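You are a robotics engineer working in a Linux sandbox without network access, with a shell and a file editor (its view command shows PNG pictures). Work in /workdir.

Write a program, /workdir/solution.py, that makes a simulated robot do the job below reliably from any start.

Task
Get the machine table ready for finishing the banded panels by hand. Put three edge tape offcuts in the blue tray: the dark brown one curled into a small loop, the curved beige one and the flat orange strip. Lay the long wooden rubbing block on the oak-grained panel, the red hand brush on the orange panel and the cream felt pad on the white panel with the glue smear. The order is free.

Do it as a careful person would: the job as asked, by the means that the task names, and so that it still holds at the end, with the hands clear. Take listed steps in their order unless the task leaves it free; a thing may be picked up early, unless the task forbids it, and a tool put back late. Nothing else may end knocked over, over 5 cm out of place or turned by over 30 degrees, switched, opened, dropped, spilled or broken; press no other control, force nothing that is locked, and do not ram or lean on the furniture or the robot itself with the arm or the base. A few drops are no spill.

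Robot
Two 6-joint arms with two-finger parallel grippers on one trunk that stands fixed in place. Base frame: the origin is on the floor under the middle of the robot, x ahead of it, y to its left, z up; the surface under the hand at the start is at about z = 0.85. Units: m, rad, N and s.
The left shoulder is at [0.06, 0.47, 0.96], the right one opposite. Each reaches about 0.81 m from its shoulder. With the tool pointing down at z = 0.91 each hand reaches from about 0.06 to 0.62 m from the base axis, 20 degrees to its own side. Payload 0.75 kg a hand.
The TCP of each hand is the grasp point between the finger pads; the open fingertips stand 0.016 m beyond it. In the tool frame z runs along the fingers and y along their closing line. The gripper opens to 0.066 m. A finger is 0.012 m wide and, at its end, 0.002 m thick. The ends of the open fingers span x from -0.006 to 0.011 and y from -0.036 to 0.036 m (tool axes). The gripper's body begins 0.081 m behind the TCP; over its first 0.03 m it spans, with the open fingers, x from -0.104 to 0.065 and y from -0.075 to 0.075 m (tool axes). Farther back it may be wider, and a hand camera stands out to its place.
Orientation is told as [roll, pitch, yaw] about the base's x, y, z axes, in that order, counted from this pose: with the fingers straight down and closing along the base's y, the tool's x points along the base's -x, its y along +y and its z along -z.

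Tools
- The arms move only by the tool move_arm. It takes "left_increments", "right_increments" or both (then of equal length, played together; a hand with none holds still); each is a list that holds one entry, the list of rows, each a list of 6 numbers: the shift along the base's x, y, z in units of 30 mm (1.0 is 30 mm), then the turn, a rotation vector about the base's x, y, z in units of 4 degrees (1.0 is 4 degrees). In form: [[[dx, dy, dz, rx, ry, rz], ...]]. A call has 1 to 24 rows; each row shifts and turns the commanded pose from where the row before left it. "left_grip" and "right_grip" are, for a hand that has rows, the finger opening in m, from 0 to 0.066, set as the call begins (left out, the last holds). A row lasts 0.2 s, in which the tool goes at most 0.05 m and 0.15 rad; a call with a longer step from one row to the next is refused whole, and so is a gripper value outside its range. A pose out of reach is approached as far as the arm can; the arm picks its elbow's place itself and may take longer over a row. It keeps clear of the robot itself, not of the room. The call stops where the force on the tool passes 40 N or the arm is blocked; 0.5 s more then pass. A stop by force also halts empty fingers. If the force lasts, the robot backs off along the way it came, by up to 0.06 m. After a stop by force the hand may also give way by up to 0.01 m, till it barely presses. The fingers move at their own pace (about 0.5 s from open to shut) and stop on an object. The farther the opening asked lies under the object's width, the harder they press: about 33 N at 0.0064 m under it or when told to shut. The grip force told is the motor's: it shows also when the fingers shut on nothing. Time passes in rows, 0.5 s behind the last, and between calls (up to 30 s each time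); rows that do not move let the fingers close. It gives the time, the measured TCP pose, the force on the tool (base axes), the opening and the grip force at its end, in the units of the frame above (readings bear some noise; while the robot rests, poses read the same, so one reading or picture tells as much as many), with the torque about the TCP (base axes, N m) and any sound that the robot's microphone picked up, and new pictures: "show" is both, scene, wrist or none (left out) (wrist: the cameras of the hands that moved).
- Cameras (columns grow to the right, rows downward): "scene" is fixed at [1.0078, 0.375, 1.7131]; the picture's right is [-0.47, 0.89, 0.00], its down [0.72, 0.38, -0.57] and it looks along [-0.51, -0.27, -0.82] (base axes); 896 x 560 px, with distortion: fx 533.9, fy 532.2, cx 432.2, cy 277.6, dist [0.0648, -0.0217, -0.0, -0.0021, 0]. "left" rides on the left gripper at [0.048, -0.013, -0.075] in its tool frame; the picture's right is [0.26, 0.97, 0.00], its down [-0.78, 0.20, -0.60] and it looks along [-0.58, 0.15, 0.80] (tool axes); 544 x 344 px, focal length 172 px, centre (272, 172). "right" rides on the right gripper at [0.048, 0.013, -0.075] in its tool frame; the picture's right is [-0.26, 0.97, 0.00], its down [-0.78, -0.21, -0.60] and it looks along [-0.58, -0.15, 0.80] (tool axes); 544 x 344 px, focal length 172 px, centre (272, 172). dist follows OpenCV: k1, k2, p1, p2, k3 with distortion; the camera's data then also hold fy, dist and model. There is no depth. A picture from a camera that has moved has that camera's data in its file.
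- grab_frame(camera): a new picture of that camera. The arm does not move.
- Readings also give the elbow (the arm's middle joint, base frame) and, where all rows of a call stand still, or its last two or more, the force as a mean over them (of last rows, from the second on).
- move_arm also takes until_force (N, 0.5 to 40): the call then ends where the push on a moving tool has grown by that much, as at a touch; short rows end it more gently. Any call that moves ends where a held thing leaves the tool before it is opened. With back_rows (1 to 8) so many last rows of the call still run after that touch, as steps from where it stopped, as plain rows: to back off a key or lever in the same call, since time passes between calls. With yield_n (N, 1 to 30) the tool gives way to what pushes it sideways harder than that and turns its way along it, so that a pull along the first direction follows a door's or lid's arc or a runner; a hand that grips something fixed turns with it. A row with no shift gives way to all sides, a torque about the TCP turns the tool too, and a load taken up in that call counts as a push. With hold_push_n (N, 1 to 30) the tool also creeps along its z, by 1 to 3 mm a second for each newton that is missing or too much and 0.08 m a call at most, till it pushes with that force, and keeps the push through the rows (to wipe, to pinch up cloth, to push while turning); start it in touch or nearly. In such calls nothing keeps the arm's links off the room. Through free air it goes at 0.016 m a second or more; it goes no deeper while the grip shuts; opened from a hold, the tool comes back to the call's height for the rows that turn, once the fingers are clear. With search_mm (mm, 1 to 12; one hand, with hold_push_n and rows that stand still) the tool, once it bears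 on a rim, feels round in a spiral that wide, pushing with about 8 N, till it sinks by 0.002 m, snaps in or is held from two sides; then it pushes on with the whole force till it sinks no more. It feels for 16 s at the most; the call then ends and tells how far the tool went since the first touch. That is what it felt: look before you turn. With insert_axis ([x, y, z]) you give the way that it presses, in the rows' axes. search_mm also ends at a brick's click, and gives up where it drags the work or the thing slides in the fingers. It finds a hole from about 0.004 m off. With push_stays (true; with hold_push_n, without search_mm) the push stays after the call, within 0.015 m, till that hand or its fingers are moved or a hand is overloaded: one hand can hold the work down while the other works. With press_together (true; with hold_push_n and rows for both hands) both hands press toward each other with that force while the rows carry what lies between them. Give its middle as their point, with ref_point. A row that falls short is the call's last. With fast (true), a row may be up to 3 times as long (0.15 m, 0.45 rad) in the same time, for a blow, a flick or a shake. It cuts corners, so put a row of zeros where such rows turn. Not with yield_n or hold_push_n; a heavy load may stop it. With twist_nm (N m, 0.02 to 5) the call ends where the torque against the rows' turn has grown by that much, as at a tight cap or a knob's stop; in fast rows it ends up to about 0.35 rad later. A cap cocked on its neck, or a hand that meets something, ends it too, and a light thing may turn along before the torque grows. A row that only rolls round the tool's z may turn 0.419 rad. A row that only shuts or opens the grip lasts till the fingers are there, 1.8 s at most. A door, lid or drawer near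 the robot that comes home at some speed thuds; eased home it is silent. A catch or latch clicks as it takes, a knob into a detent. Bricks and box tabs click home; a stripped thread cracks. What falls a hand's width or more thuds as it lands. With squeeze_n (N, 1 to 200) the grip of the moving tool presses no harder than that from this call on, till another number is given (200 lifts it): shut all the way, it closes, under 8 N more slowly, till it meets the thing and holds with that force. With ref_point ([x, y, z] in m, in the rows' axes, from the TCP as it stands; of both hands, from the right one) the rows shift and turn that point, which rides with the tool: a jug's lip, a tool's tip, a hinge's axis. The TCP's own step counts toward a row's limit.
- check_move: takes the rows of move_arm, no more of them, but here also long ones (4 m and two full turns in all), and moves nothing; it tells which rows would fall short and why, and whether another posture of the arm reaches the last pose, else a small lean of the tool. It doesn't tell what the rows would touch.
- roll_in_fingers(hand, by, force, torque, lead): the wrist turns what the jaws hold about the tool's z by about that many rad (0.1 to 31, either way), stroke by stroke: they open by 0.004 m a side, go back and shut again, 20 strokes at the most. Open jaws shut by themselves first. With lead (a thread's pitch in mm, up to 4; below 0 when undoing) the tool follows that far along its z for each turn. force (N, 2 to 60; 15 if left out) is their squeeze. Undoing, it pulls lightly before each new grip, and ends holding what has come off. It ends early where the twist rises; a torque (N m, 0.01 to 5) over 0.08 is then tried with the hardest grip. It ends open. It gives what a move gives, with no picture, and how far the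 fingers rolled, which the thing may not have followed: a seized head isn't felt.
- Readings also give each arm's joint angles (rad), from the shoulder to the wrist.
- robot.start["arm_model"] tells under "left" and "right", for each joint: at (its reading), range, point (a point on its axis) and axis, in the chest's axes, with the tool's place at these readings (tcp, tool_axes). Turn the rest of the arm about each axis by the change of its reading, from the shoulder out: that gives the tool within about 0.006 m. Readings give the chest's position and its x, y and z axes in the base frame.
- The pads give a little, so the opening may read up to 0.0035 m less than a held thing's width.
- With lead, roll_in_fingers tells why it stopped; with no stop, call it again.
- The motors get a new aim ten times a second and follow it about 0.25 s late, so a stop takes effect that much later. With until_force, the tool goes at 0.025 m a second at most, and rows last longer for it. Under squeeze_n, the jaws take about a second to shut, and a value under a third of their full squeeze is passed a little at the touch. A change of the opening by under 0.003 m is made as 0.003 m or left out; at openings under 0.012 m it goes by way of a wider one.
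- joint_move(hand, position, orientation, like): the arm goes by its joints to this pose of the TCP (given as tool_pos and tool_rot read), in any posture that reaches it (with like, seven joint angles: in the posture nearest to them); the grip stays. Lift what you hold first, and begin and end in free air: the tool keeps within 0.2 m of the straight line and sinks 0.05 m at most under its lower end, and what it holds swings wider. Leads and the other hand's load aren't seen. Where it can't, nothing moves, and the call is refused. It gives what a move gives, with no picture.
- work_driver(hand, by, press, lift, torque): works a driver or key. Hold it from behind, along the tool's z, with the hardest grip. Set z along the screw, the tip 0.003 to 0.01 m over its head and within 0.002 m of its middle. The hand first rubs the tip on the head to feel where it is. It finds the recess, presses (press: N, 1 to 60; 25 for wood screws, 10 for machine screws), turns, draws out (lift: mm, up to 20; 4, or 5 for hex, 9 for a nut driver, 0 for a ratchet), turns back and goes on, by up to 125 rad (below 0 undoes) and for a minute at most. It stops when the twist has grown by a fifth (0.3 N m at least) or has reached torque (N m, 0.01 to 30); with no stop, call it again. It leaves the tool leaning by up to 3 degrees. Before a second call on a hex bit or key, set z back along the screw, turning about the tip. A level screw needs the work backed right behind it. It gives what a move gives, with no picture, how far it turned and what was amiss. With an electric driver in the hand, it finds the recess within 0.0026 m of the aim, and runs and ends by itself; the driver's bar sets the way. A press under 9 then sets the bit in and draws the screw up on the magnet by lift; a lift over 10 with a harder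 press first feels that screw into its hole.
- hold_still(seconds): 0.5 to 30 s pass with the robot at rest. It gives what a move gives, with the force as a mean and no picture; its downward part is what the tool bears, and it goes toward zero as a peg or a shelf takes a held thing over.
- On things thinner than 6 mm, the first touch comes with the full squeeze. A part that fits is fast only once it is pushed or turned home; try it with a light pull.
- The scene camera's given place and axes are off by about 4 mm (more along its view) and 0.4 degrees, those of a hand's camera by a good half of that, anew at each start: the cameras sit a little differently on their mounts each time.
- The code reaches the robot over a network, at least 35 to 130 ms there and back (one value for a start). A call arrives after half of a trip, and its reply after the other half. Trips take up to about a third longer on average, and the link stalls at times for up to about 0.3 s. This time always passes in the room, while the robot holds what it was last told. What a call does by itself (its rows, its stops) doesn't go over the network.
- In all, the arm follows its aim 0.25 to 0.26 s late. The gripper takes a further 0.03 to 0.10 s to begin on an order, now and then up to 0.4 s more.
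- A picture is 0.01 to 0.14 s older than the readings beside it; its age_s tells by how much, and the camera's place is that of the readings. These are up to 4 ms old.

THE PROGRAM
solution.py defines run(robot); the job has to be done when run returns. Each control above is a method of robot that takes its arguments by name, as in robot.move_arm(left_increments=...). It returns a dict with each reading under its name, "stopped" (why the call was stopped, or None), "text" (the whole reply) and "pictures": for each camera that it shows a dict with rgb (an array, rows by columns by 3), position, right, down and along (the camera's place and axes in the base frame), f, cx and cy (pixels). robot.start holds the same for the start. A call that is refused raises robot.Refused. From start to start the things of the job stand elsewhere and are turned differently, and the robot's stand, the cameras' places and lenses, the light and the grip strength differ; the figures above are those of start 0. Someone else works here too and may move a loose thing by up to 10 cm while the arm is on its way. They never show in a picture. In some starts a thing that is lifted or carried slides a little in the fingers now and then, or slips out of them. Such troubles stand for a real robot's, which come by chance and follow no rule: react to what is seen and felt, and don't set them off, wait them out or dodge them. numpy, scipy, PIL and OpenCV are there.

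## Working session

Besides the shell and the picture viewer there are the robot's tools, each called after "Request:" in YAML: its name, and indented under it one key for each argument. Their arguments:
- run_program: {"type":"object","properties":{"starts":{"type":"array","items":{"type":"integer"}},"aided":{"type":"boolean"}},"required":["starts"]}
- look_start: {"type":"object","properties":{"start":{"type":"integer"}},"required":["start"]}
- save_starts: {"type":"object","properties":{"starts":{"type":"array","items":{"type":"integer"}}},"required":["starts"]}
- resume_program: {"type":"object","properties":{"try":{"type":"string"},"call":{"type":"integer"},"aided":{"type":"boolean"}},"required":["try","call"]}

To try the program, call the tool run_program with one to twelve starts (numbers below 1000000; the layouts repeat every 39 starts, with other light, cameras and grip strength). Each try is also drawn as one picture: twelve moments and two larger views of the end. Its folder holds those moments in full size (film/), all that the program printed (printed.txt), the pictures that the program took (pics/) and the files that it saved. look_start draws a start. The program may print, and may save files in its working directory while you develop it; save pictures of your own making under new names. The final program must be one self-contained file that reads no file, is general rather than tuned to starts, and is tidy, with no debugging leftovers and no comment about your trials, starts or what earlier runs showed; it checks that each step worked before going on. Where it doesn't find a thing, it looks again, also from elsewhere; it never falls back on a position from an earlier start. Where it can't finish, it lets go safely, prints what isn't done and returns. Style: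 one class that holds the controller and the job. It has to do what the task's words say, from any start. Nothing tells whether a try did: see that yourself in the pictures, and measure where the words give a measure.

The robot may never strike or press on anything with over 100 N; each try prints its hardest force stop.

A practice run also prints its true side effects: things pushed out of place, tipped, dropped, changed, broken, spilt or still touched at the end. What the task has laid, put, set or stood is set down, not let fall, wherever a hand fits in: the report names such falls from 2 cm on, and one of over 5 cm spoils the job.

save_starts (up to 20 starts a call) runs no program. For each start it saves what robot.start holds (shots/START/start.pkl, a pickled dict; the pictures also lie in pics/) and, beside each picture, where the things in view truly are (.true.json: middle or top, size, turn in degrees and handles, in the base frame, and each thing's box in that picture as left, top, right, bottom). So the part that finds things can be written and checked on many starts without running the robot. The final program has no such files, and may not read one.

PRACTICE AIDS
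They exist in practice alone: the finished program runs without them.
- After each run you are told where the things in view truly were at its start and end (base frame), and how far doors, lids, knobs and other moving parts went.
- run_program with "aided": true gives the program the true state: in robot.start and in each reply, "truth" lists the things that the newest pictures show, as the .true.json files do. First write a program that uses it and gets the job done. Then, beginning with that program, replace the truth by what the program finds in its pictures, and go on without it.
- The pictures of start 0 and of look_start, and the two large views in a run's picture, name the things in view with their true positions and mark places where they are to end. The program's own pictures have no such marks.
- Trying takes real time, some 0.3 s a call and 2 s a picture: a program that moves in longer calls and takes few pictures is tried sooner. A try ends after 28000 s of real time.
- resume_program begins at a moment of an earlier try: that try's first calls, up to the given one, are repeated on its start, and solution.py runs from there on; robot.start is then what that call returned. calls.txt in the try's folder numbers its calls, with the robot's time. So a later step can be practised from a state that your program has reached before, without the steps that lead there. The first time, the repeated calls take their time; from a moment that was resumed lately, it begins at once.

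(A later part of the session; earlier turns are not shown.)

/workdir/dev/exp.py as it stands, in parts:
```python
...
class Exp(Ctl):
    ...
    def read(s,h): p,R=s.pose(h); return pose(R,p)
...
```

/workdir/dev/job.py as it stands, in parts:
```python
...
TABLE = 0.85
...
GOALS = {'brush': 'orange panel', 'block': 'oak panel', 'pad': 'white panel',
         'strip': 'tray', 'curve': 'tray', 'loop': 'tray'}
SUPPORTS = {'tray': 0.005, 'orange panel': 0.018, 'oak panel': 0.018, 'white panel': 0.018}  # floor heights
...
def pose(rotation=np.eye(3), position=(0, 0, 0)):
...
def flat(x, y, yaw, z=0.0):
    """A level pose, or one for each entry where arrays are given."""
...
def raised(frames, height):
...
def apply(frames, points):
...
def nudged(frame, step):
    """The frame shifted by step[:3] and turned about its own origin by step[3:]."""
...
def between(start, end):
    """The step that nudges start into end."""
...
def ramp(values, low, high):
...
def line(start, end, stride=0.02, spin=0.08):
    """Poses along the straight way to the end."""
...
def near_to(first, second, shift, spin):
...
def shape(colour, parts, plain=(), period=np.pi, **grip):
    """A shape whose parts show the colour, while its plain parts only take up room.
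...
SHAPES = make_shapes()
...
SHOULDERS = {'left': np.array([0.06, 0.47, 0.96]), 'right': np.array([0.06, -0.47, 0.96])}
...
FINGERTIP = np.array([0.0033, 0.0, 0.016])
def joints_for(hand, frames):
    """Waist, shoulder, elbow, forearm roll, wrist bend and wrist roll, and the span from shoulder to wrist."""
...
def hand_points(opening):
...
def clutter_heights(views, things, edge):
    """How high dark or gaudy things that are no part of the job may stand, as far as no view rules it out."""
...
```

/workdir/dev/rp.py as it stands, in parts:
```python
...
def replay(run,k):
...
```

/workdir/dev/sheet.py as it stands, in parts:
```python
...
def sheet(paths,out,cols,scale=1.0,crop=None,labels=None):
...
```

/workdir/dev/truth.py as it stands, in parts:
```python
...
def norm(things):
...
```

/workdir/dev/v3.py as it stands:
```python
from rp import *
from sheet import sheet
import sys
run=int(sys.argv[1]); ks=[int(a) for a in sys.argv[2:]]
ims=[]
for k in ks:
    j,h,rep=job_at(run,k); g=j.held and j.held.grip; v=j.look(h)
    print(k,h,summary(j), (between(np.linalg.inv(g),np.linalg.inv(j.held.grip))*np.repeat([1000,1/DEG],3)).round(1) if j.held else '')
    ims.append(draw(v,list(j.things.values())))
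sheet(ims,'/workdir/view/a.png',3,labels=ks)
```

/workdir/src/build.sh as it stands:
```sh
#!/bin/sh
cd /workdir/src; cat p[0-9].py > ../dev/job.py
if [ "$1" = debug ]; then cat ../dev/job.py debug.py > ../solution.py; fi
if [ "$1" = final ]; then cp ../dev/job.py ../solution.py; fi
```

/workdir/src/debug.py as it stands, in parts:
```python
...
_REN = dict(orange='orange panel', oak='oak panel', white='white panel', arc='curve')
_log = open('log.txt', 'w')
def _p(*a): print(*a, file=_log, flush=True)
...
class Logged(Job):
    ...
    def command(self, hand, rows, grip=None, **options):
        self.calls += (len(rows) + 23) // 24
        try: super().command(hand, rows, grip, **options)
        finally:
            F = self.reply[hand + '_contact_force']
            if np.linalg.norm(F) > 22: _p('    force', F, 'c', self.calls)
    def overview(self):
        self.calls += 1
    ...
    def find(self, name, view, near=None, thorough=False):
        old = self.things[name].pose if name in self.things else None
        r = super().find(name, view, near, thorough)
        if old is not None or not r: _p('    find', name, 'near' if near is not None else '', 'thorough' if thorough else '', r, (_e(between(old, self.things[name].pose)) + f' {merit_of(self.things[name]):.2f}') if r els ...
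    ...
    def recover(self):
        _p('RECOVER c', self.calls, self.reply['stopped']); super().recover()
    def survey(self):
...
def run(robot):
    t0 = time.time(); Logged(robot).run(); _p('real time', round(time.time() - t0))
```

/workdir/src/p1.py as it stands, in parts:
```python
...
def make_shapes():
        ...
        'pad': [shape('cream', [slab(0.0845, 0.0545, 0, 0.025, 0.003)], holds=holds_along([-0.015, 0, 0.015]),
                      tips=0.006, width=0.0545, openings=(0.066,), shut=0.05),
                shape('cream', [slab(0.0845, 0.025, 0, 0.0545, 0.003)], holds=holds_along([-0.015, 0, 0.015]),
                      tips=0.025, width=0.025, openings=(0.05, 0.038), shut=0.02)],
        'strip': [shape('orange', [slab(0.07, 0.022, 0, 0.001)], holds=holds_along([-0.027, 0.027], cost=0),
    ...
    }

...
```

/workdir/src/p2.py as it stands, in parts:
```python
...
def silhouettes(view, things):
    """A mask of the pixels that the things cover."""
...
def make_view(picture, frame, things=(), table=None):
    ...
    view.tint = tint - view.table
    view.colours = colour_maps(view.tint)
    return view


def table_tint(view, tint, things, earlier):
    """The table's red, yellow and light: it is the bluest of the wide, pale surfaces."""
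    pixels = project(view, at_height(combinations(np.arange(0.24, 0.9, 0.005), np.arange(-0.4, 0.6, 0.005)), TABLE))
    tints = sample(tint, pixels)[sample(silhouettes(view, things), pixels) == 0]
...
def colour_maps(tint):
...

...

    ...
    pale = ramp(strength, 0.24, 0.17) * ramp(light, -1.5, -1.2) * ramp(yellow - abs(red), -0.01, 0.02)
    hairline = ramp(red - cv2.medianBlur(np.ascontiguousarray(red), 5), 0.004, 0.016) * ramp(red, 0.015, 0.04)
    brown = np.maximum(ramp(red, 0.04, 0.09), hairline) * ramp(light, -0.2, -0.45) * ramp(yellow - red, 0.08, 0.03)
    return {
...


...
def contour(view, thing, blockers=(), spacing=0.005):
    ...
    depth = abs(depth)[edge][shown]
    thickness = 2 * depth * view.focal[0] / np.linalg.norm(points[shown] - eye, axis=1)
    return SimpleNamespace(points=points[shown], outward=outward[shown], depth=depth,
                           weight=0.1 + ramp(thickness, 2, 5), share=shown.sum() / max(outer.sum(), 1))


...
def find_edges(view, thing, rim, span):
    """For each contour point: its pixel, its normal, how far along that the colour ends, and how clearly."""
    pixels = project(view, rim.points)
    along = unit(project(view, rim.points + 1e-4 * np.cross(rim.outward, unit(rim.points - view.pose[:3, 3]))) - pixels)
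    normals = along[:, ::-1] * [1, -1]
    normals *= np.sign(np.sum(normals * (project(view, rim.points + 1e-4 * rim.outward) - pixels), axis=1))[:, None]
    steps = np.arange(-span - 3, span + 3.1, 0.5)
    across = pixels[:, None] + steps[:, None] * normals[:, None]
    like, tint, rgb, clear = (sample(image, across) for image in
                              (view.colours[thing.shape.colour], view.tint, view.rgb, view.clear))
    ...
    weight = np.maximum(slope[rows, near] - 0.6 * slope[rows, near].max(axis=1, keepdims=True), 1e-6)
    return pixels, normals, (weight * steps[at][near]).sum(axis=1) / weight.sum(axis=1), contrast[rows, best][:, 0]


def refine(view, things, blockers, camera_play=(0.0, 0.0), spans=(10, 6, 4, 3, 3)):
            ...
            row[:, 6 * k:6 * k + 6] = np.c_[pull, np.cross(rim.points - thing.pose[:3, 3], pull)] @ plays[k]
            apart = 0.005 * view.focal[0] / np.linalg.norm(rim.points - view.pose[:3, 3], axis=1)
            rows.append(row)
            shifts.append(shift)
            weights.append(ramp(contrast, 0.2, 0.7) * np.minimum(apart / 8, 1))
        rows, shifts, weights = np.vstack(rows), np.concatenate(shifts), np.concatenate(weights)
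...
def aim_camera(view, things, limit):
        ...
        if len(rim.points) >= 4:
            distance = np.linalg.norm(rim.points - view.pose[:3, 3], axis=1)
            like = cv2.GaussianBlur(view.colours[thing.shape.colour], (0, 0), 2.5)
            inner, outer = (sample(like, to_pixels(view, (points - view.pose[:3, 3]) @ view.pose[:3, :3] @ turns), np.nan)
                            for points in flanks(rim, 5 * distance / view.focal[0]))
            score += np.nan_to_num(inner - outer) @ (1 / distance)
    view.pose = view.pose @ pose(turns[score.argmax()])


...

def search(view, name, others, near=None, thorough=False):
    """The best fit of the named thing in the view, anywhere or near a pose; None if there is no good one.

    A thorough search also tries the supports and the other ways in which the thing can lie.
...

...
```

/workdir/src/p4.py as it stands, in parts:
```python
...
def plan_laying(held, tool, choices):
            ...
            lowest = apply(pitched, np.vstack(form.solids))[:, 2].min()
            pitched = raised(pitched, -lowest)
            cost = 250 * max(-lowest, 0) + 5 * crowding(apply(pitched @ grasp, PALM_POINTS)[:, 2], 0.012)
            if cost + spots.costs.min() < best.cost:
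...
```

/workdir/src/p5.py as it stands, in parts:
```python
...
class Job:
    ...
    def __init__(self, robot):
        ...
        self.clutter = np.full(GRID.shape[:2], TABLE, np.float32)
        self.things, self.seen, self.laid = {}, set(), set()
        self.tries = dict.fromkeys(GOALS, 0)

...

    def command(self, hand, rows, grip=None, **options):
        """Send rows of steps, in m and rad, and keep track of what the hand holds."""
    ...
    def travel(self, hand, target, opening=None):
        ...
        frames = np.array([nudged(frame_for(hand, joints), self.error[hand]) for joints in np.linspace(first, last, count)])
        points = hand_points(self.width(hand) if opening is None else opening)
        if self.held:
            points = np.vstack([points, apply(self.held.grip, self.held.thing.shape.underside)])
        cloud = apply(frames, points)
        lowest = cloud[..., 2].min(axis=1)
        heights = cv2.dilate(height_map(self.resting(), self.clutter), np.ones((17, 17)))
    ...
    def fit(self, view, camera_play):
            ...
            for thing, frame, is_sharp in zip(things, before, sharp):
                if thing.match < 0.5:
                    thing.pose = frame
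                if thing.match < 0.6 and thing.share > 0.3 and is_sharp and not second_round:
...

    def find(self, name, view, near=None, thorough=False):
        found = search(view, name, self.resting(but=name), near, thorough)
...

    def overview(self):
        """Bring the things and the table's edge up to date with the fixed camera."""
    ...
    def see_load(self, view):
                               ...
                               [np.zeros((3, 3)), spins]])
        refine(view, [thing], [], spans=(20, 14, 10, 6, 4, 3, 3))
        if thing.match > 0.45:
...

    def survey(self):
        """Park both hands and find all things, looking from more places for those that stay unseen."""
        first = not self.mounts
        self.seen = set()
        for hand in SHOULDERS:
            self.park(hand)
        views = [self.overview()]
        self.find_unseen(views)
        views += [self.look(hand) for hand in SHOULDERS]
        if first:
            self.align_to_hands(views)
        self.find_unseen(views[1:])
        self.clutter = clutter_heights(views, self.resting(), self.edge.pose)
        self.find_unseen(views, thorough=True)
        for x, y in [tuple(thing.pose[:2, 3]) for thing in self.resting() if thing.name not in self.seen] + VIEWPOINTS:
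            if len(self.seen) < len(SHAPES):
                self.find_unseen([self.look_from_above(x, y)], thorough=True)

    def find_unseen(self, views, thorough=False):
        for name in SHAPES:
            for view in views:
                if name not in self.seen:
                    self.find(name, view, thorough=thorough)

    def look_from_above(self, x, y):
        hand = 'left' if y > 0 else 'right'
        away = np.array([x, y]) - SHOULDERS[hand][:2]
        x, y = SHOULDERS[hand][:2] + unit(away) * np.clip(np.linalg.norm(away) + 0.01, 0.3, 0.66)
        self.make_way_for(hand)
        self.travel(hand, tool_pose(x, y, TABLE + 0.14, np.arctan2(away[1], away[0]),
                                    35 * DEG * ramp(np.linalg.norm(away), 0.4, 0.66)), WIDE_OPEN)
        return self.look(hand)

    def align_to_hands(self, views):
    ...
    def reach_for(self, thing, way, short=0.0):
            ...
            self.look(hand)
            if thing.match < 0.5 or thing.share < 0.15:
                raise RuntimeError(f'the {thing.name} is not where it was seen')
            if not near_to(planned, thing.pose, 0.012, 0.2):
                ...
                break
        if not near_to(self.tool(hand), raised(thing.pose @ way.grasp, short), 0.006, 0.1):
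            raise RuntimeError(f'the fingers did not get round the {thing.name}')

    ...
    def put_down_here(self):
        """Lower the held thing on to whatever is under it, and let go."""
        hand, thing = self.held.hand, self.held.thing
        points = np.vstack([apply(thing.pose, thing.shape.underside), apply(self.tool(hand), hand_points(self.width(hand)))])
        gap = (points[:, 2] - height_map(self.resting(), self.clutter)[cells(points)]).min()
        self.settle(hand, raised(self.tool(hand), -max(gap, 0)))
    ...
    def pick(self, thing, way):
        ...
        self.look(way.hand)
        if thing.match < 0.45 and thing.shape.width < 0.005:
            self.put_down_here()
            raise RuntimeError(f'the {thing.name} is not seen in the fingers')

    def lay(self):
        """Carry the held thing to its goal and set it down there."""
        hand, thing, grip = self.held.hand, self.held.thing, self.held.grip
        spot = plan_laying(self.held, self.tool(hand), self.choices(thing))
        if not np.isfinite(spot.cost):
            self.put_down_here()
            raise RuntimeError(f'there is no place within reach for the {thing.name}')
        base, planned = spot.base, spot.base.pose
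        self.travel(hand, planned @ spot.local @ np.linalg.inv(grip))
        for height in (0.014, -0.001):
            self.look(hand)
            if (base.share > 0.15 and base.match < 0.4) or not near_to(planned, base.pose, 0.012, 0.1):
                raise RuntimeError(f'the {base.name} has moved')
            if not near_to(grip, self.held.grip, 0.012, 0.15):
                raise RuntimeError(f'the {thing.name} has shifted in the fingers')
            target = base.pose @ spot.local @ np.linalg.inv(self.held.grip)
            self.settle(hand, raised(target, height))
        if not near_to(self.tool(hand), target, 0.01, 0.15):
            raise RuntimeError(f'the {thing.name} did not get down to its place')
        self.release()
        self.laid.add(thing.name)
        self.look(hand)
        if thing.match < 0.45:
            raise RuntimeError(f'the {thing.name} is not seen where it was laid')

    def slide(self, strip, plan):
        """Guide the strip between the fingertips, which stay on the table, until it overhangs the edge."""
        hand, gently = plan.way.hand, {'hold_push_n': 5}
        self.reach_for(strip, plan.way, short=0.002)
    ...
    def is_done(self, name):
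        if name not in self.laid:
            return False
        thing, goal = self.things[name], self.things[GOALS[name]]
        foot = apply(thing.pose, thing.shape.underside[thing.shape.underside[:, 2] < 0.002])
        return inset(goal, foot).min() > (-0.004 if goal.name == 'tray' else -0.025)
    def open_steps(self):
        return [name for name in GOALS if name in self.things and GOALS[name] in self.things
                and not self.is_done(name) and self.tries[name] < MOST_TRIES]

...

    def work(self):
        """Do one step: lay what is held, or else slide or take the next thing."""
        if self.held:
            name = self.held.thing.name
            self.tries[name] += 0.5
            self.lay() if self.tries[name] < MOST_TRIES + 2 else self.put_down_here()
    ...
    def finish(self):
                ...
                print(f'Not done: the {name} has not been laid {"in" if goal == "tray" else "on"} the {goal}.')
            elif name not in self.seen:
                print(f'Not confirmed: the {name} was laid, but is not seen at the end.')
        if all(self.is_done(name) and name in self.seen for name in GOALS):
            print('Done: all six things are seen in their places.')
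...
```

View /workdir/view/a.png

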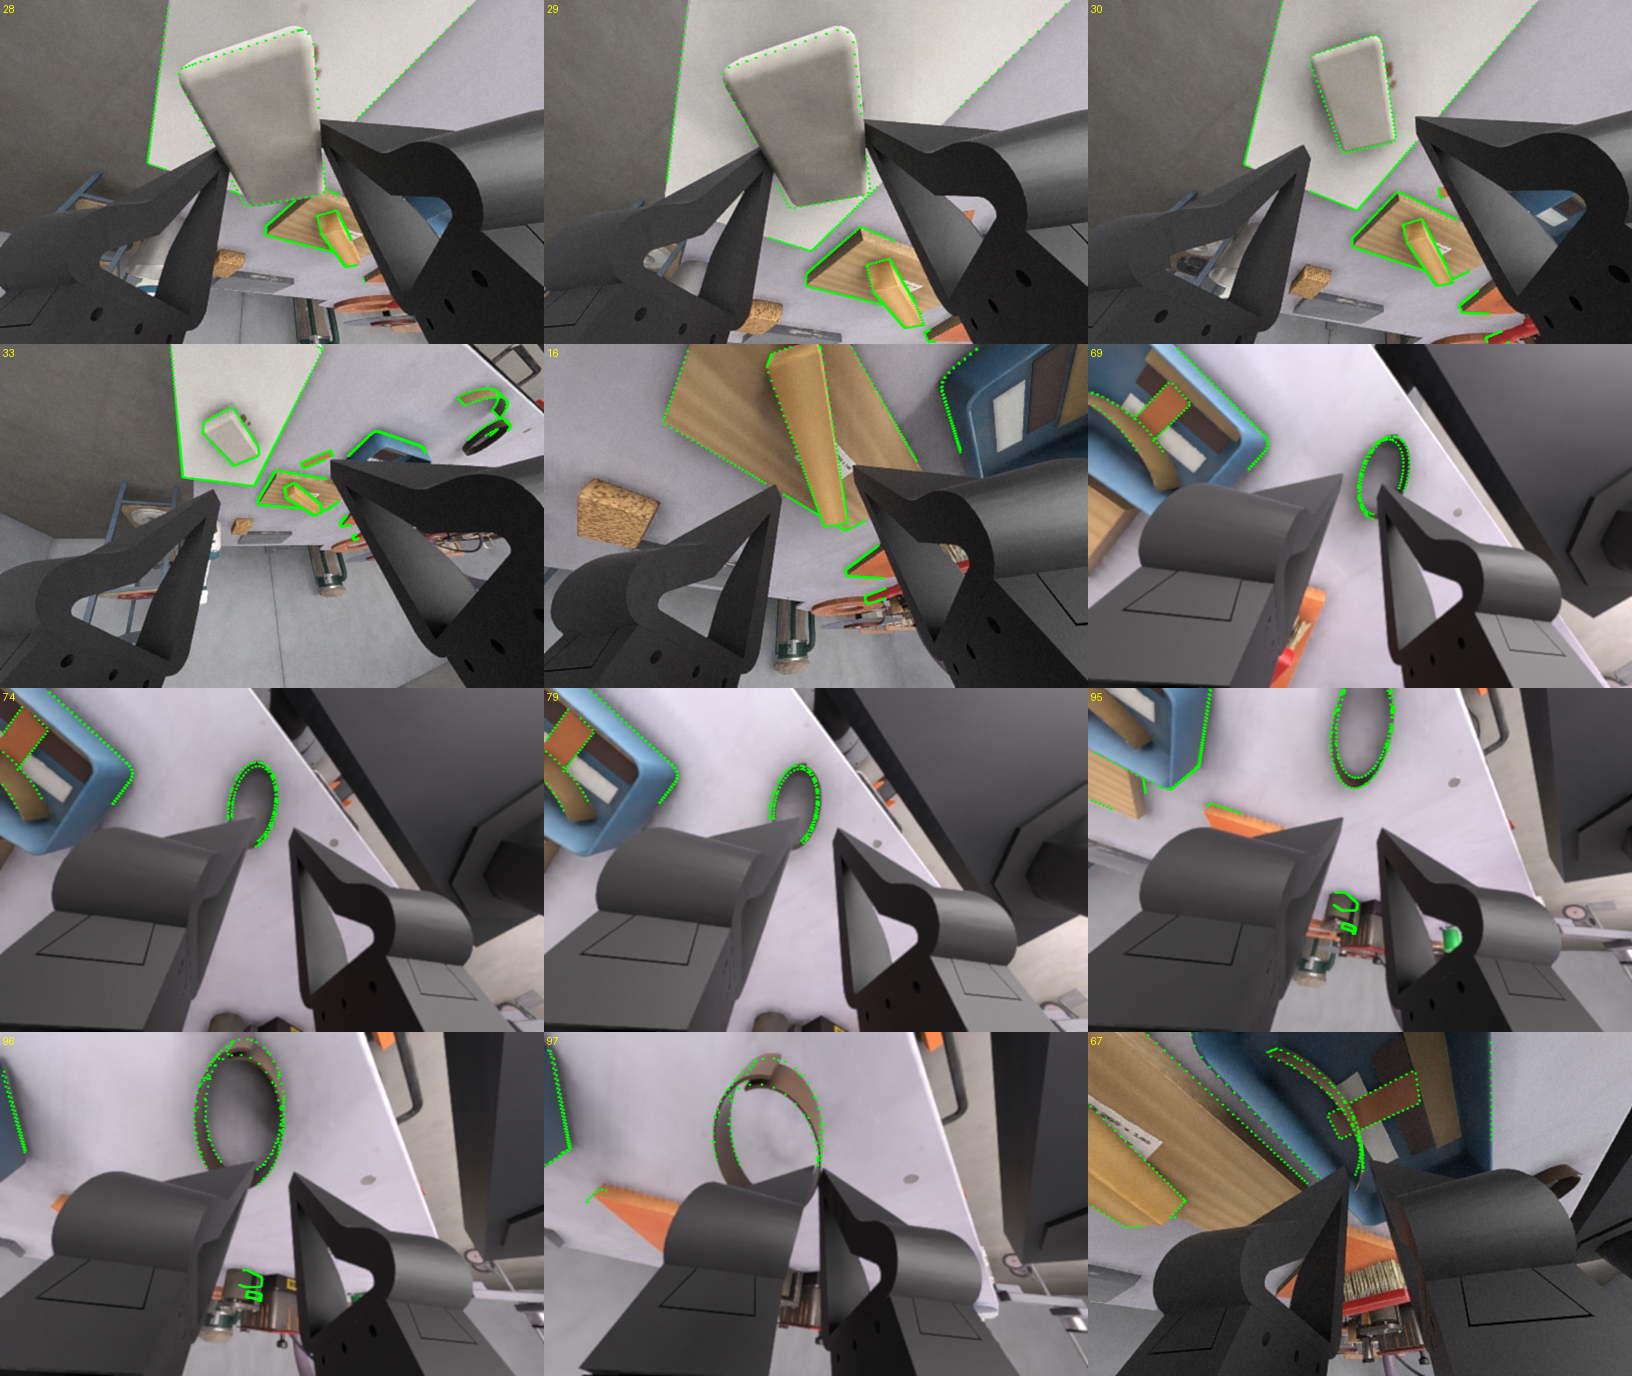

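```bash
cd /workdir/src; python3 - <<'E'
s=open('p2.py').read()
s=s.replace("""    view.colours = colour_maps(view.tint)
    return view
""","""    view.colours = colour_maps(view.tint)
    panel = silhouettes(view, [thing for thing in things if thing.name == 'white panel']) > 0
    if panel.any():  # there, only what is yellower than the panel counts as cream
        yellow = view.tint[panel, 1]
        view.colours['cream'][panel] *= ramp(yellow - np.percentile(yellow, 35), 0.01, 0.03)
    return view
""")
s=s.replace("""                           weight=0.1 + ramp(thickness, 2, 5), share=""","""                           blur=np.maximum(1.3 - thickness / 2, 0), weight=0.1 + ramp(thickness, 2, 5), share=""")
s=s.replace("""    return pixels, normals, (weight * steps[at][near]).sum(axis=1) / weight.sum(axis=1), contrast[rows, best][:, 0]
""","""    shift = (weight * steps[at][near]).sum(axis=1) / weight.sum(axis=1) - rim.blur
    return pixels, normals, shift, contrast[rows, best][:, 0]
""")
s=s.replace('''def search(view, name, others, near=None, thorough=False):
    """The best fit of the named thing in the view, anywhere or near a pose; None if there is no good one.
''','''def search(view, name, others, near=None, thorough=False):
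    """The best fit of the named thing in the view, anywhere or near a pose; None if there is no fair one.
''')
open('p2.py','w').write(s)

s=open('p5.py').read()
s=s.replace("""        self.things, self.seen, self.laid = {}, set(), set()
""","""        self.things, self.laid = {}, set()
        self.seen = dict.fromkeys(SHAPES, 0.0)  # each thing's best merit since the last look round
""")
a=s.index("                if thing.match < 0.5:\n                    thing.pose = frame"); b=s.index("    def overview(self):")
s=s[:a]+'''                if thing.match < 0.4:
                    thing.pose = frame
                if thing.match < 0.55 and thing.share > 0.3 and is_sharp and not second_round:
                    moved |= self.find(thing.name, view, thing.match + 0.15, thing.pose)
            if not moved:
                break
        for thing in things:
            self.seen[thing.name] = max(self.seen[thing.name], merit_of(thing))

    def find(self, name, view, least=0.0, near=None, thorough=False):
        """Search the view for a fit of the thing with at least that merit. What lies on a support goes along with it."""
        found = search(view, name, self.resting(but=name), near, thorough)
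        if not found or merit_of(found) < least:
            return False
        thing = self.things.setdefault(name, found)
        if found.shape.period == np.pi and found.pose[:3, 0] @ thing.pose[:3, 0] < 0:
            found.pose = found.pose @ flat(0, 0, np.pi)
        for other in self.resting(but=name):
            if GOALS.get(other.name) == name and self.is_done(other.name):
                other.pose = found.pose @ np.linalg.inv(thing.pose) @ other.pose
        vars(thing).update(vars(found))
        self.seen[name] = merit_of(found)
        return True

'''+s[b:]
a=s.index("    def survey(self):"); b=s.index("    def look_from_above")
s=s[:a]+'''    def survey(self):
        """Park both hands and find all things, looking from more places while any are in doubt."""
        first = not self.mounts
        self.seen = dict.fromkeys(SHAPES, 0.0)
        for hand in SHOULDERS:
            self.park(hand)
        views = [self.overview()]
        if first:
            self.find_doubtful(views)
        views += [self.look(hand) for hand in SHOULDERS]
        if first:
            self.align_to_hands(views)
        self.find_doubtful(views[1:] if first else views)
        self.clutter = clutter_heights(views, self.resting(), self.edge.pose)
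        self.find_doubtful(views, thorough=True)
        for thing in self.resting():
            if thing.name in self.doubtful():
                self.find_doubtful([self.look_from_above(*thing.pose[:2, 3])], thorough=True)
        for x, y in VIEWPOINTS:
            if any(self.seen[name] < 0.55 and name not in self.laid for name in self.doubtful()):
                self.find_doubtful([self.look_from_above(x, y)], thorough=True)

    def doubtful(self):
        return [name for name, merit in self.seen.items() if merit < (0.4 if name in self.laid else 0.72)]

    def find_doubtful(self, views, thorough=False):
        for name in SHAPES:
            for view in views:
                if name in self.doubtful():
                    near = self.things[name].pose if name in self.laid else None
                    self.find(name, view, self.seen[name] + 0.05, near, thorough)

'''+s[b:]
s=s.replace("""            if thing.match < 0.5 or thing.share < 0.15:
                raise RuntimeError(f'the {thing.name} is not where it was seen')""","""            if thing.match < 0.4 or thing.share < 0.15:
                raise RuntimeError(f'the {thing.name} is not where it was seen')""")
s=s.replace("""        if not near_to(self.tool(hand), raised(thing.pose @ way.grasp, short), 0.006, 0.1):
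""","""        if (abs(between(self.tool(hand), raised(thing.pose @ way.grasp, short))[:3]) > (0.01, 0.01, 0.007)).any():
""")
s=s.replace("""        if thing.match < 0.45 and thing.shape.width < 0.005:
            self.put_down_here()
            raise RuntimeError(f'the {thing.name} is not seen in the fingers')
""","""        if thing.match < 0.4 and self.width(way.hand) < 0.001:
            self.release()
            raise RuntimeError(f'the {thing.name} is not in the fingers')
""")
a=s.index("    def lay(self):"); b=s.index("    def slide(self")
s=s[:a]+'''    def lay(self):
        """Carry the held thing to its goal and set it down there."""
        hand, thing, grip = self.held.hand, self.held.thing, self.held.grip
        spot = plan_laying(self.held, self.tool(hand), self.choices(thing))
        if not np.isfinite(spot.cost):
            self.put_down_here()
            raise RuntimeError(f'there is no place within reach for the {thing.name}')
        base, planned = spot.base, spot.base.pose
        self.travel(hand, planned @ spot.local @ np.linalg.inv(grip))
        for height in (0.016, 0.002 if base.name == 'tray' else -0.001):
            self.look(hand)
            if (base.share > 0.15 and base.match < 0.4) or not near_to(planned, base.pose, 0.012, 0.1):
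                raise RuntimeError(f'the {base.name} has moved')
            if not near_to(grip, self.held.grip, 0.012, 0.2):
                raise RuntimeError(f'the {thing.name} has shifted in the fingers')
            target = base.pose @ spot.local @ np.linalg.inv(self.held.grip)
            lowest = apply(target, self.carried_points(hand))[:, 2].min()
            target = raised(target, TABLE + SUPPORTS.get(base.name, 0) + height - lowest)
            self.settle(hand, target)
        if not near_to(self.tool(hand), target, 0.012, 0.15):
            raise RuntimeError(f'the {thing.name} did not get down to its place')
        self.laid.add(thing.name)
        self.release()
        self.look(hand)
        if thing.match < 0.35:
            raise RuntimeError(f'the {thing.name} is not seen where it was laid')

'''+s[b:]
s=s.replace("""        points = hand_points(self.width(hand) if opening is None else opening)
        if self.held:
            points = np.vstack([points, apply(self.held.grip, self.held.thing.shape.underside)])
        cloud = apply(frames, points)
""","""        cloud = apply(frames, self.carried_points(hand, opening))
""")
s=s.replace("""    def command(self, hand, rows""","""    def carried_points(self, hand, opening=None):
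        \"\"\"Points on the hand and under its load, in the tool's axes.\"\"\"
        load = [apply(self.held.grip, self.held.thing.shape.underside)] if self.held and self.held.hand == hand else []
        return np.vstack([hand_points(opening or self.width(hand))] + load)

    def command(self, hand, rows""")
s=s.replace("""        hand, thing = self.held.hand, self.held.thing
        points = np.vstack([apply(thing.pose, thing.shape.underside), apply(self.tool(hand), hand_points(self.width(hand)))])
""","""        hand = self.held.hand
        points = apply(self.tool(hand), self.carried_points(hand))
""")
s=s.replace("""        if name not in self.laid:
            return False
        thing, goal = self.things[name], self.things[GOALS[name]]
""","""        if name not in self.things or GOALS[name] not in self.things or (name not in self.laid and name != 'strip'):
            return False
        thing, goal = self.things[name], self.things[GOALS[name]]
""")
s=s.replace("""        return [name for name in GOALS if name in self.things and GOALS[name] in self.things
                and not self.is_done(name) and self.tries[name] < MOST_TRIES]""","""        return [name for name, goal in GOALS.items() if min(self.seen[name], self.seen[goal]) > 0.4
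                and not self.is_done(name) and self.tries[name] < MOST_TRIES]""")
s=s.replace("elif name not in self.seen:","elif self.seen[name] < 0.4:").replace("self.is_done(name) and name in self.seen for name in GOALS","self.is_done(name) and self.seen[name] >= 0.4 for name in GOALS")
open('p5.py','w').write(s)

s=open('p4.py').read()
s=s.replace("""            pitched = raised(pitched, -lowest)
""","""            pitched = raised(pitched, -min(lowest, apply(pitched @ grasp, FINGERTIP[None])[0, 2]))
""")
open('p4.py','w').write(s)

s=open('debug.py').read()
s=s.replace("""    def find(self, name, view, near=None, thorough=False):""","""    def find(self, name, view, least=0.0, near=None, thorough=False):""").replace("super().find(name, view, near, thorough)","super().find(name, view, least, near, thorough)")
s=s.replace("""        try: super().command(hand, rows, grip, **options)
        finally:
            F = self.reply[hand + '_contact_force']
            if np.linalg.norm(F) > 22: _p('    force', F, 'c', self.calls)
""","""        before = self.reading(hand)
        try: super().command(hand, rows, grip, **options)
        finally:
            F = self.reply[hand + '_contact_force']
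            _moves.append(dict(c=self.calls, hand=hand, rows=np.array(rows), before=before, after=self.reading(hand), lead=self.lead[hand].copy(), F=F, goal=self.goal, error=self.error[hand].copy(),
                               options={k: v for k, v in options.items() if 'incr' not in k}, held=self.held and self.held.thing.name, w=self.width(hand), stopped=self.reply['stopped'], q=self.reply.get(hand + '_joint angles'), t=self.reply['clock']))
            self.goal = None
            if np.linalg.norm(F) > 30: _p('    force', F, 'c', self.calls, f'span {joints_for(hand, self.reading(hand))[1]:.3f}')
    goal = None
    def follow(self, hand, frames, **o):
        self.goal = nudged(frames[-1], -self.error[hand]); super().follow(hand, frames, **o)
""")
s=s.replace("_log = open(","_moves = []\n_log = open(")
s=s.replace("""    t0 = time.time(); Logged(robot).run(); _p('real time', round(time.time() - t0))""","""    t0, c0 = time.time(), time.process_time()
    try: Logged(robot).run()
    finally: pickle.dump(_moves, open('moves.pkl', 'wb')); _p('real time', round(time.time() - t0), 'cpu', round(time.process_time() - c0))""")
s=s.replace("""        _p('RECOVER c', self.calls, self.reply['stopped'])""","""        _p('RECOVER c', self.calls, self.reply['stopped'], getattr(self, 'last', ''))""")
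s=s.replace("""    def survey(self):
""","""    def work(self):
        try: super().work()
        except RuntimeError as e: self.last = str(e)[:80]; raise
    def survey(self):
""")
open('debug.py','w').write(s)
E
./build.sh debug; cd ../dev; export OMP_NUM_THREADS=1 OPENBLAS_NUM_THREADS=1; python3 v3.py 12 28 29 30 33 16 69 74 79 95 96 97 67
```

```text
28 right oak:.95/.4 whi:.99/.3 blo:.91/.8 pad:.71/.8 [ 0.9  0.8 -3.7 -0.5  6.5  0.8]
29 right oak:1.00/.5 whi:.99/.4 blo:.96/1.0 pad:.72/.8 [ 0.2  0.2 -0.2 -0.7  0.1  0.1]
30 right ora:.98/.2 oak:.98/.6 whi:.98/.5 blo:.97/1.0 pad:.85/1.0 str:.94/.2 
33 right tra:.95/.5 ora:.91/.2 oak:.99/.7 whi:.99/.8 blo:.94/1.0 pad:.80/1.0 str:1.00/.9 loo:.77/.4 cur:.95/1.0 
16 right tra:.79/.2 ora:.96/.3 oak:.99/.5 bru:.93/.2 blo:.97/.9 
69 left tra:.96/.3 str:.80/.7 loo:.54/.9 cur:.70/.4 
74 left tra:.99/.2 str:.85/.6 loo:.54/.8 cur:.75/.2 
79 left tra:.98/.2 str:.84/.6 loo:.43/.8 cur:.75/.3 
95 left tra:.83/.4 pad:.42/.7 loo:.81/.8 cur:.29/1.0 
96 left tra:.79/.1 pad:.51/.6 loo:.64/.9 cur:.16/1.0 
97 left tra:.78/.2 loo:.64/.6 [-1.2  0.2 -1.8  0.6 -0.8 -1.3]
67 right tra:1.00/.3 oak:.98/.2 blo:.98/.3 str:.98/.9 cur:.52/.9 
```

View /workdir/view/a.png

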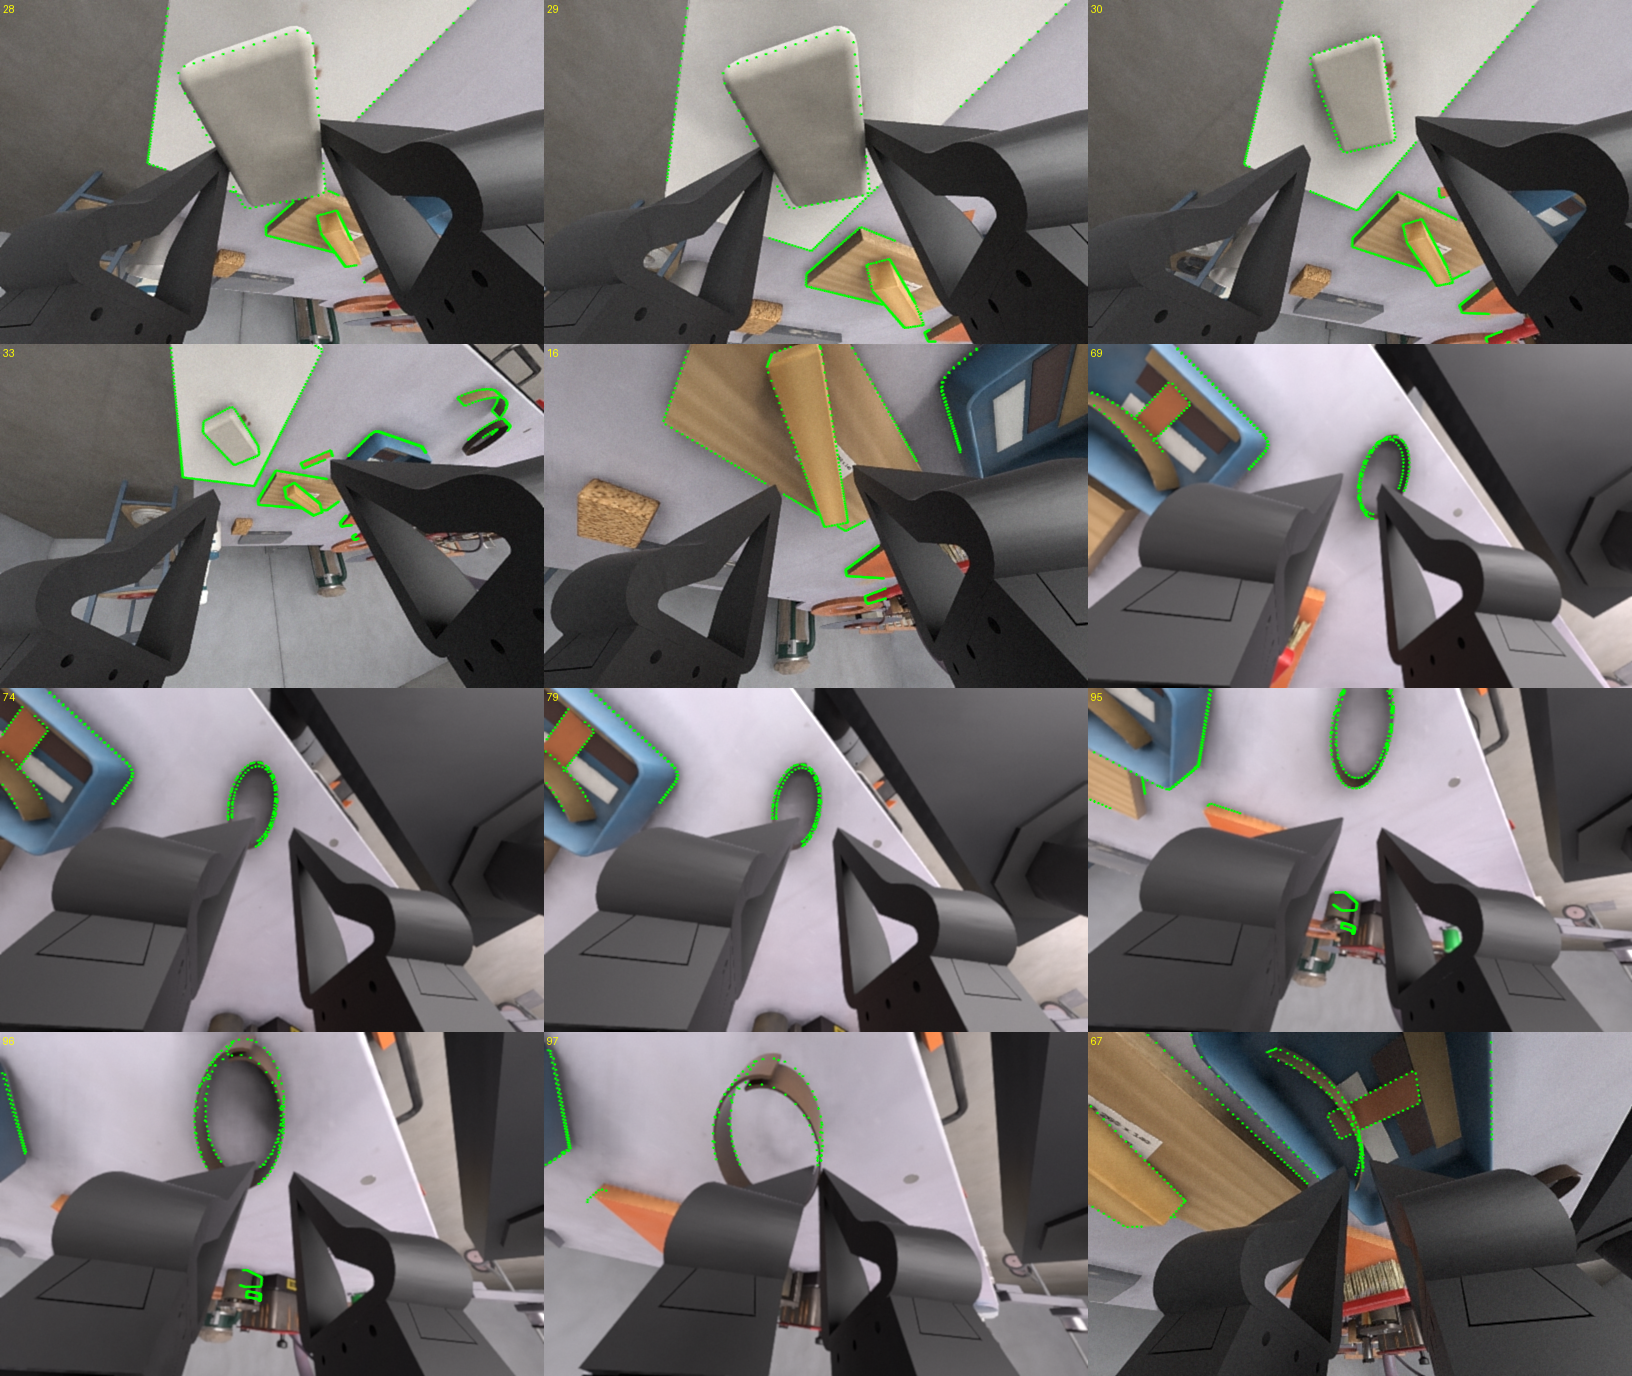

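```bash
cd /workdir/dev; cat > v4.py <<'E'
from rp import *
from sheet import sheet
import sys
ims=[]
for k,n in [(79,'loop'),(69,'loop'),(96,'loop'),(97,'loop'),(67,'curve')]:
    j,h,v,rep=replay(12,k); t=j.things[n]
    rim=contour(v,t,list(j.things.values())); px,nr,sh,co=find_edges(v,t,rim,3)
    print(k,len(px),'contrast',np.percentile(co,[10,30,50,70,90]).round(2),'shift',np.percentile(sh,[10,30,50,70,90]).round(1),'w',np.percentile(rim.weight,[10,50,90]).round(2),'blur',np.percentile(rim.blur,[10,50,90]).round(2))
    x0,y0=np.maximum((px.min(0)+px.max(0))/2-max(np.ptp(px,axis=0))/2-10,0).astype(int); S=int(max(np.ptp(px,axis=0))+20); sc=400/S
    for a in (np.dstack([v.colours[t.shape.colour]*200]*3),):
        im=cv2.resize(np.uint8(np.clip(a[y0:y0+S,x0:x0+S],0,255)),None,fx=sc,fy=sc,interpolation=cv2.INTER_LINEAR)
        for p,n_,s,c in zip(px,nr,sh,co):
            a_=((p-[x0,y0]+.5)*sc).astype(int); b=((p+n_*s-[x0,y0]+.5)*sc).astype(int); cv2.line(im,tuple(map(int,a_)),tuple(map(int,b)),(int(255*(1-min(c,1))),int(255*min(c,1)),0),2)
        ims.append(Image.fromarray(im))
sheet(ims,'/workdir/view/a.png',5,.8)
E
export OMP_NUM_THREADS=1 OPENBLAS_NUM_THREADS=1; python3 v4.py
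```

```text
79 116 contrast [0.13 0.2  0.39 0.61 0.9 ] shift [-1.8 -0.8 -0.1  0.3  1.7] w [0.1  0.54 1.1 ] blur [0.  0.  0.4]
69 135 contrast [0.07 0.22 0.35 0.66 0.94] shift [-1.2 -0.6 -0.2  0.2  1. ] w [0.1  0.62 1.1 ] blur [0.   0.   0.63]
96 127 contrast [0.4  0.61 0.87 0.97 1.  ] shift [-2.  -0.6 -0.1  0.2  1.4] w [0.46 1.1  1.1 ] blur [0. 0. 0.]
97 77 contrast [0.38 0.7  0.96 1.   1.  ] shift [-2.4 -0.8 -0.1  0.3  1.4] w [0.88 1.1  1.1 ] blur [0. 0. 0.]
67 94 contrast [0.45 0.67 0.95 0.99 1.  ] shift [-1.6 -0.1  0.5  1.4  2.8] w [0.14 1.02 1.1 ] blur [0.   0.   0.24]
```

View /workdir/view/a.png

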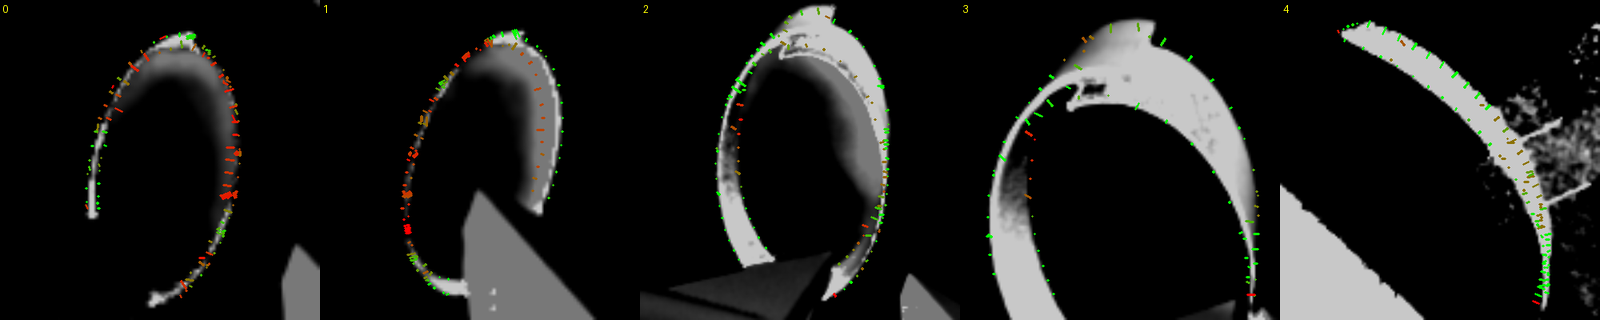

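```bash
cd /workdir/src; python3 - <<'E'
s=open('p2.py').read()
s=s.replace("""    hairline = ramp(red - cv2.medianBlur(np.ascontiguousarray(red), 5), 0.004, 0.016) * ramp(red, 0.015, 0.04)
""","""    hairline = ramp(red - cv2.GaussianBlur(red, (0, 0), 3), 0.005, 0.015) * ramp(red, 0.012, 0.03)
""")
s=s.replace("""    thickness = 2 * depth * view.focal[0] / np.linalg.norm(points[shown] - eye, axis=1)
    return SimpleNamespace(points=points[shown], outward=outward[shown], depth=depth,
                           blur=np.maximum(1.3 - thickness / 2, 0), weight=0.1 + ramp(thickness, 2, 5), share=shown.sum() / max(outer.sum(), 1))
""","""    scale = view.focal[0] / np.linalg.norm(points[shown] - eye, axis=1)  # pixels per metre
    return SimpleNamespace(points=points[shown], outward=outward[shown], depth=depth, scale=scale,
                           grain=np.maximum(0.001 * scale, 1), weight=0.1 + ramp(depth * scale, 1, 2.5),
                           share=shown.sum() / max(outer.sum(), 1))
""")
s=s.replace("""    across = pixels[:, None] + steps[:, None] * normals[:, None]
""","""    across = pixels[:, None] + steps[:, None] * (rim.grain[:, None] * normals)[:, None]
""")
s=s.replace("""/ weight.sum(axis=1) - rim.blur
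    return pixels, normals, shift, contrast[rows, best][:, 0]""","""/ weight.sum(axis=1)
    return pixels, normals / rim.grain[:, None], shift, contrast[rows, best][:, 0]""")
s=s.replace('''    """For each contour point: its pixel, its normal, how far along that the colour ends, and how clearly."""''','''    """For each contour point: its pixel, its normal, how far along that the colour ends, and how clearly.

    Distances are counted in grains: a pixel or, from close by, a millimetre.
    """''')
s=s.replace("""            apart = 0.005 * view.focal[0] / np.linalg.norm(rim.points - view.pose[:3, 3], axis=1)
""","").replace("np.minimum(apart / 8, 1))","np.minimum(rim.scale / 1600, 1))")
s=s.replace("""            distance = np.linalg.norm(rim.points - view.pose[:3, 3], axis=1)
            like""","""            like""").replace("flanks(rim, 5 * distance / view.focal[0]))","flanks(rim, 5 / rim.scale))").replace("np.nan_to_num(inner - outer) @ (1 / distance)","np.nan_to_num(inner - outer) @ rim.scale / view.focal[0]")
open('p2.py','w').write(s)
s=open('p5.py').read()
s=s.replace("spans=(20, 14, 10, 6, 4, 3, 3))","spans=(12, 9, 6, 4, 3, 3))")
open('p5.py','w').write(s)
s=open('p1.py').read()
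s=s.replace("openings=(0.066,), shut=0.05)","openings=(0.066,), shut=0.044)").replace("openings=(0.05, 0.038), shut=0.02)","openings=(0.05, 0.038), shut=0.015)")
open('p1.py','w').write(s)
E
./build.sh debug; cd ../dev; export OMP_NUM_THREADS=1 OPENBLAS_NUM_THREADS=1; python3 v3.py 12 1 2 6 13 27 28 29 30 33 46 48 64 69 74 79 95 96 97 67
```

```text
1 left tra:.86/.2 ora:.91/.9 oak:.94/.2 bru:.95/.8 loo:.99/1.0 cur:.98/1.0 
2 right tra:.95/.6 oak:1.00/.7 whi:1.00/.7 blo:.92/.6 pad:.76/.8 str:1.00/1.0 loo:.97/1.0 cur:.95/1.0 
6 left bru:.90/.7 [-0.2 -0.9  3.2  0.7 -3.4  0.1]
13 right whi:.85/.4 blo:.95/.9 pad:.87/.3 [ 1.  -0.   0.1  0.3  0.4  0.5]
27 right tra:.97/.3 bru:.99/.2 pad:.78/.8 str:1.00/.9 loo:.99/1.0 [-0.5  0.8  5.6 -0.1 -0.4 -0.2]
28 right oak:.95/.4 whi:.99/.3 blo:.91/.8 pad:.81/.8 [ 1.2  0.7 -3.1 -0.1  7.8  0.9]
29 right oak:1.00/.5 whi:.99/.4 blo:.96/1.0 pad:.79/.8 [ 0.3 -0.2 -0.8  0.  -0.7  1.2]
30 right ora:.98/.2 oak:.98/.6 whi:.98/.5 blo:.97/1.0 pad:.85/1.0 str:.94/.2 
33 right tra:.95/.5 ora:.94/.2 oak:.99/.7 whi:.99/.8 blo:.94/1.0 pad:.79/1.0 str:1.00/.9 loo:.86/.4 cur:.98/1.0 
46 right oak:1.00/.3 blo:.91/.3 str:.95/.5 [ 0.3 -0.6 -0.8 -0.4 15.3  0.6]
48 right tra:.83/.4 blo:.92/.3 str:.94/.5 [ 8.9  0.5 -5.2  0.1  8.   1.1]
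64 right tra:.90/.3 cur:.91/.4 [-3.3 -0.5 -0.7  1.  -3.9 -4.1]
69 left tra:.95/.3 str:.79/.7 loo:.77/.9 cur:.66/.4 
74 left tra:1.00/.2 str:.86/.6 loo:.79/.8 cur:.74/.2 
79 left tra:.98/.2 str:.82/.6 loo:.74/.8 cur:.74/.3 
95 left tra:.78/.4 pad:.42/.8 loo:.96/.8 cur:.28/1.0 
96 left tra:.80/.1 pad:.53/.6 loo:.79/.9 cur:.16/1.0 
97 left tra:.78/.2 loo:.83/.6 [-1.5  0.5 -2.   0.2 -0.7 -0.9]
67 right tra:1.00/.3 oak:.99/.2 blo:.99/.3 str:.98/.9 cur:.58/.9 
```

Request:
run_program:
  starts: [0]
  aided: true

```text
start 0: the program ran to its end; ended at 704 s after 518 calls; force stops 0; side effects: felt pad was dropped, not set down; hard felt pad was let fall 11 cm into its place; picture: runs/013_start0/film.png
truly, at the start (base frame, m): curled dark offcut middle [0.299, 0.152, 0.859], turned -147.0 degrees; blue offcut tray middle [0.42, -0.04, 0.872], turned 90.0 degrees; curled tape offcut middle [0.258, 0.021, 0.861], turned 83.0 degrees; wooden rubbing block middle [0.308, -0.231, 0.866], turned -2.0 degrees; oak drawer panel middle [0.59, -0.14, 0.859], turned 90.0 degrees; hand brush middle [0.391, 0.303, 0.889], turned -88.0 degrees; orange shelf panel middle [0.631, 0.205, 0.859], turned -155.0 degrees; hard felt pad middle [0.318, -0.152, 0.862], turned -91.0 degrees; white door panel middle [0.43, -0.39, 0.859], turned 0.0 degrees; tape offcut middle [0.464, -0.191, 0.85], turned -40.0 degrees; tape offcut middle [0.381, -0.027, 0.854], turned 90.0 degrees; tape offcut middle [0.406, -0.039, 0.854], turned 90.0 degrees; tape offcut middle [0.433, -0.031, 0.854], turned 90.0 degrees; shelf label middle [0.542, 0.207, 0.868], turned -155.0 degrees; part label middle [0.59, -0.14, 0.868], turned 90.0 degrees; tool drawer middle [0.362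, -0.197, 0.677], slid to 0.0 (shut 0.0, open 0.34)
truly, at the end (base frame, m): curled dark offcut middle [0.424, -0.013, 0.864], turned -120.0 degrees; blue offcut tray middle [0.43, -0.035, 0.872], turned 95.0 degrees; curled tape offcut middle [0.473, -0.045, 0.866], turned 88.0 degrees; wooden rubbing block middle [0.591, -0.152, 0.884], turned 60.0 degrees; oak drawer panel middle [0.59, -0.14, 0.859], turned 90.0 degrees; hand brush middle [0.627, 0.209, 0.907], turned -178.0 degrees; orange shelf panel middle [0.631, 0.205, 0.859], turned -155.0 degrees; hard felt pad middle [0.344, -0.123, 0.862], turned -81.0 degrees; white door panel middle [0.43, -0.39, 0.859], turned 0.0 degrees; tape offcut middle [0.437, -0.047, 0.855], turned 2.0 degrees; glue pot lid middle [0.62, 0.54, 0.976], turned to -0.0 degrees (shut 0.0, open 105.0); shelf label middle [0.542, 0.207, 0.868], turned -155.0 degrees; pressure roller middle [0.63, 0.408, 0.884], turned to 0.0 degrees (shut 0.0, open 360.0); spares drawer middle [0.362, 0.263, 0.677], slid to 0.0 (shut 0.0, open 0.34); glue roller middle [0.686, 0.422, 0.884], turned to 0.0 degrees (shut 0.0, open 360.0); part label middle [0.59, -0.14, 0.868], turned 90.0 degrees
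truly, parts that move: tool drawer slides from 0 (shut) to 340 (open) mm: 0 at the start, 0 to 0 on the way, 0 at the end; glue pot lid turns from 0 (shut) to 105 (open) degrees: -0 at the start, -0 to -0 on the way, -0 at the end; pressure roller turns from 0 (shut) to 360 (open) degrees: 0 at the start, 0 to 0 on the way, 0 at the end; spares drawer slides from 0 (shut) to 340 (open) mm: 0 at the start, 0 to 0 on the way, 0 at the end; glue roller turns from 0 (shut) to 360 (open) degrees: 0 at the start, 0 to 0 on the way, 0 at the end
Trying again: the fingers shut beside the pad.
Trying again: the fingers shut beside the pad.
Trying again: the fingers shut beside the pad.
Trying again: the fingers shut beside the pad.
Trying again: the fingers shut beside the pad.
Trying again: the fingers shut beside the pad.
Trying again: the fingers shut beside the pad.
Trying again: the fingers shut beside the pad.
Trying again: the fingers shut beside the pad.
Trying again: the loop is not seen where it was laid.
Trying again: the fingers shut beside the pad.
Trying again: the fingers shut beside the pad.
Trying again: the fingers shut beside the pad.
Not done: the pad has not been laid on the white panel.
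```

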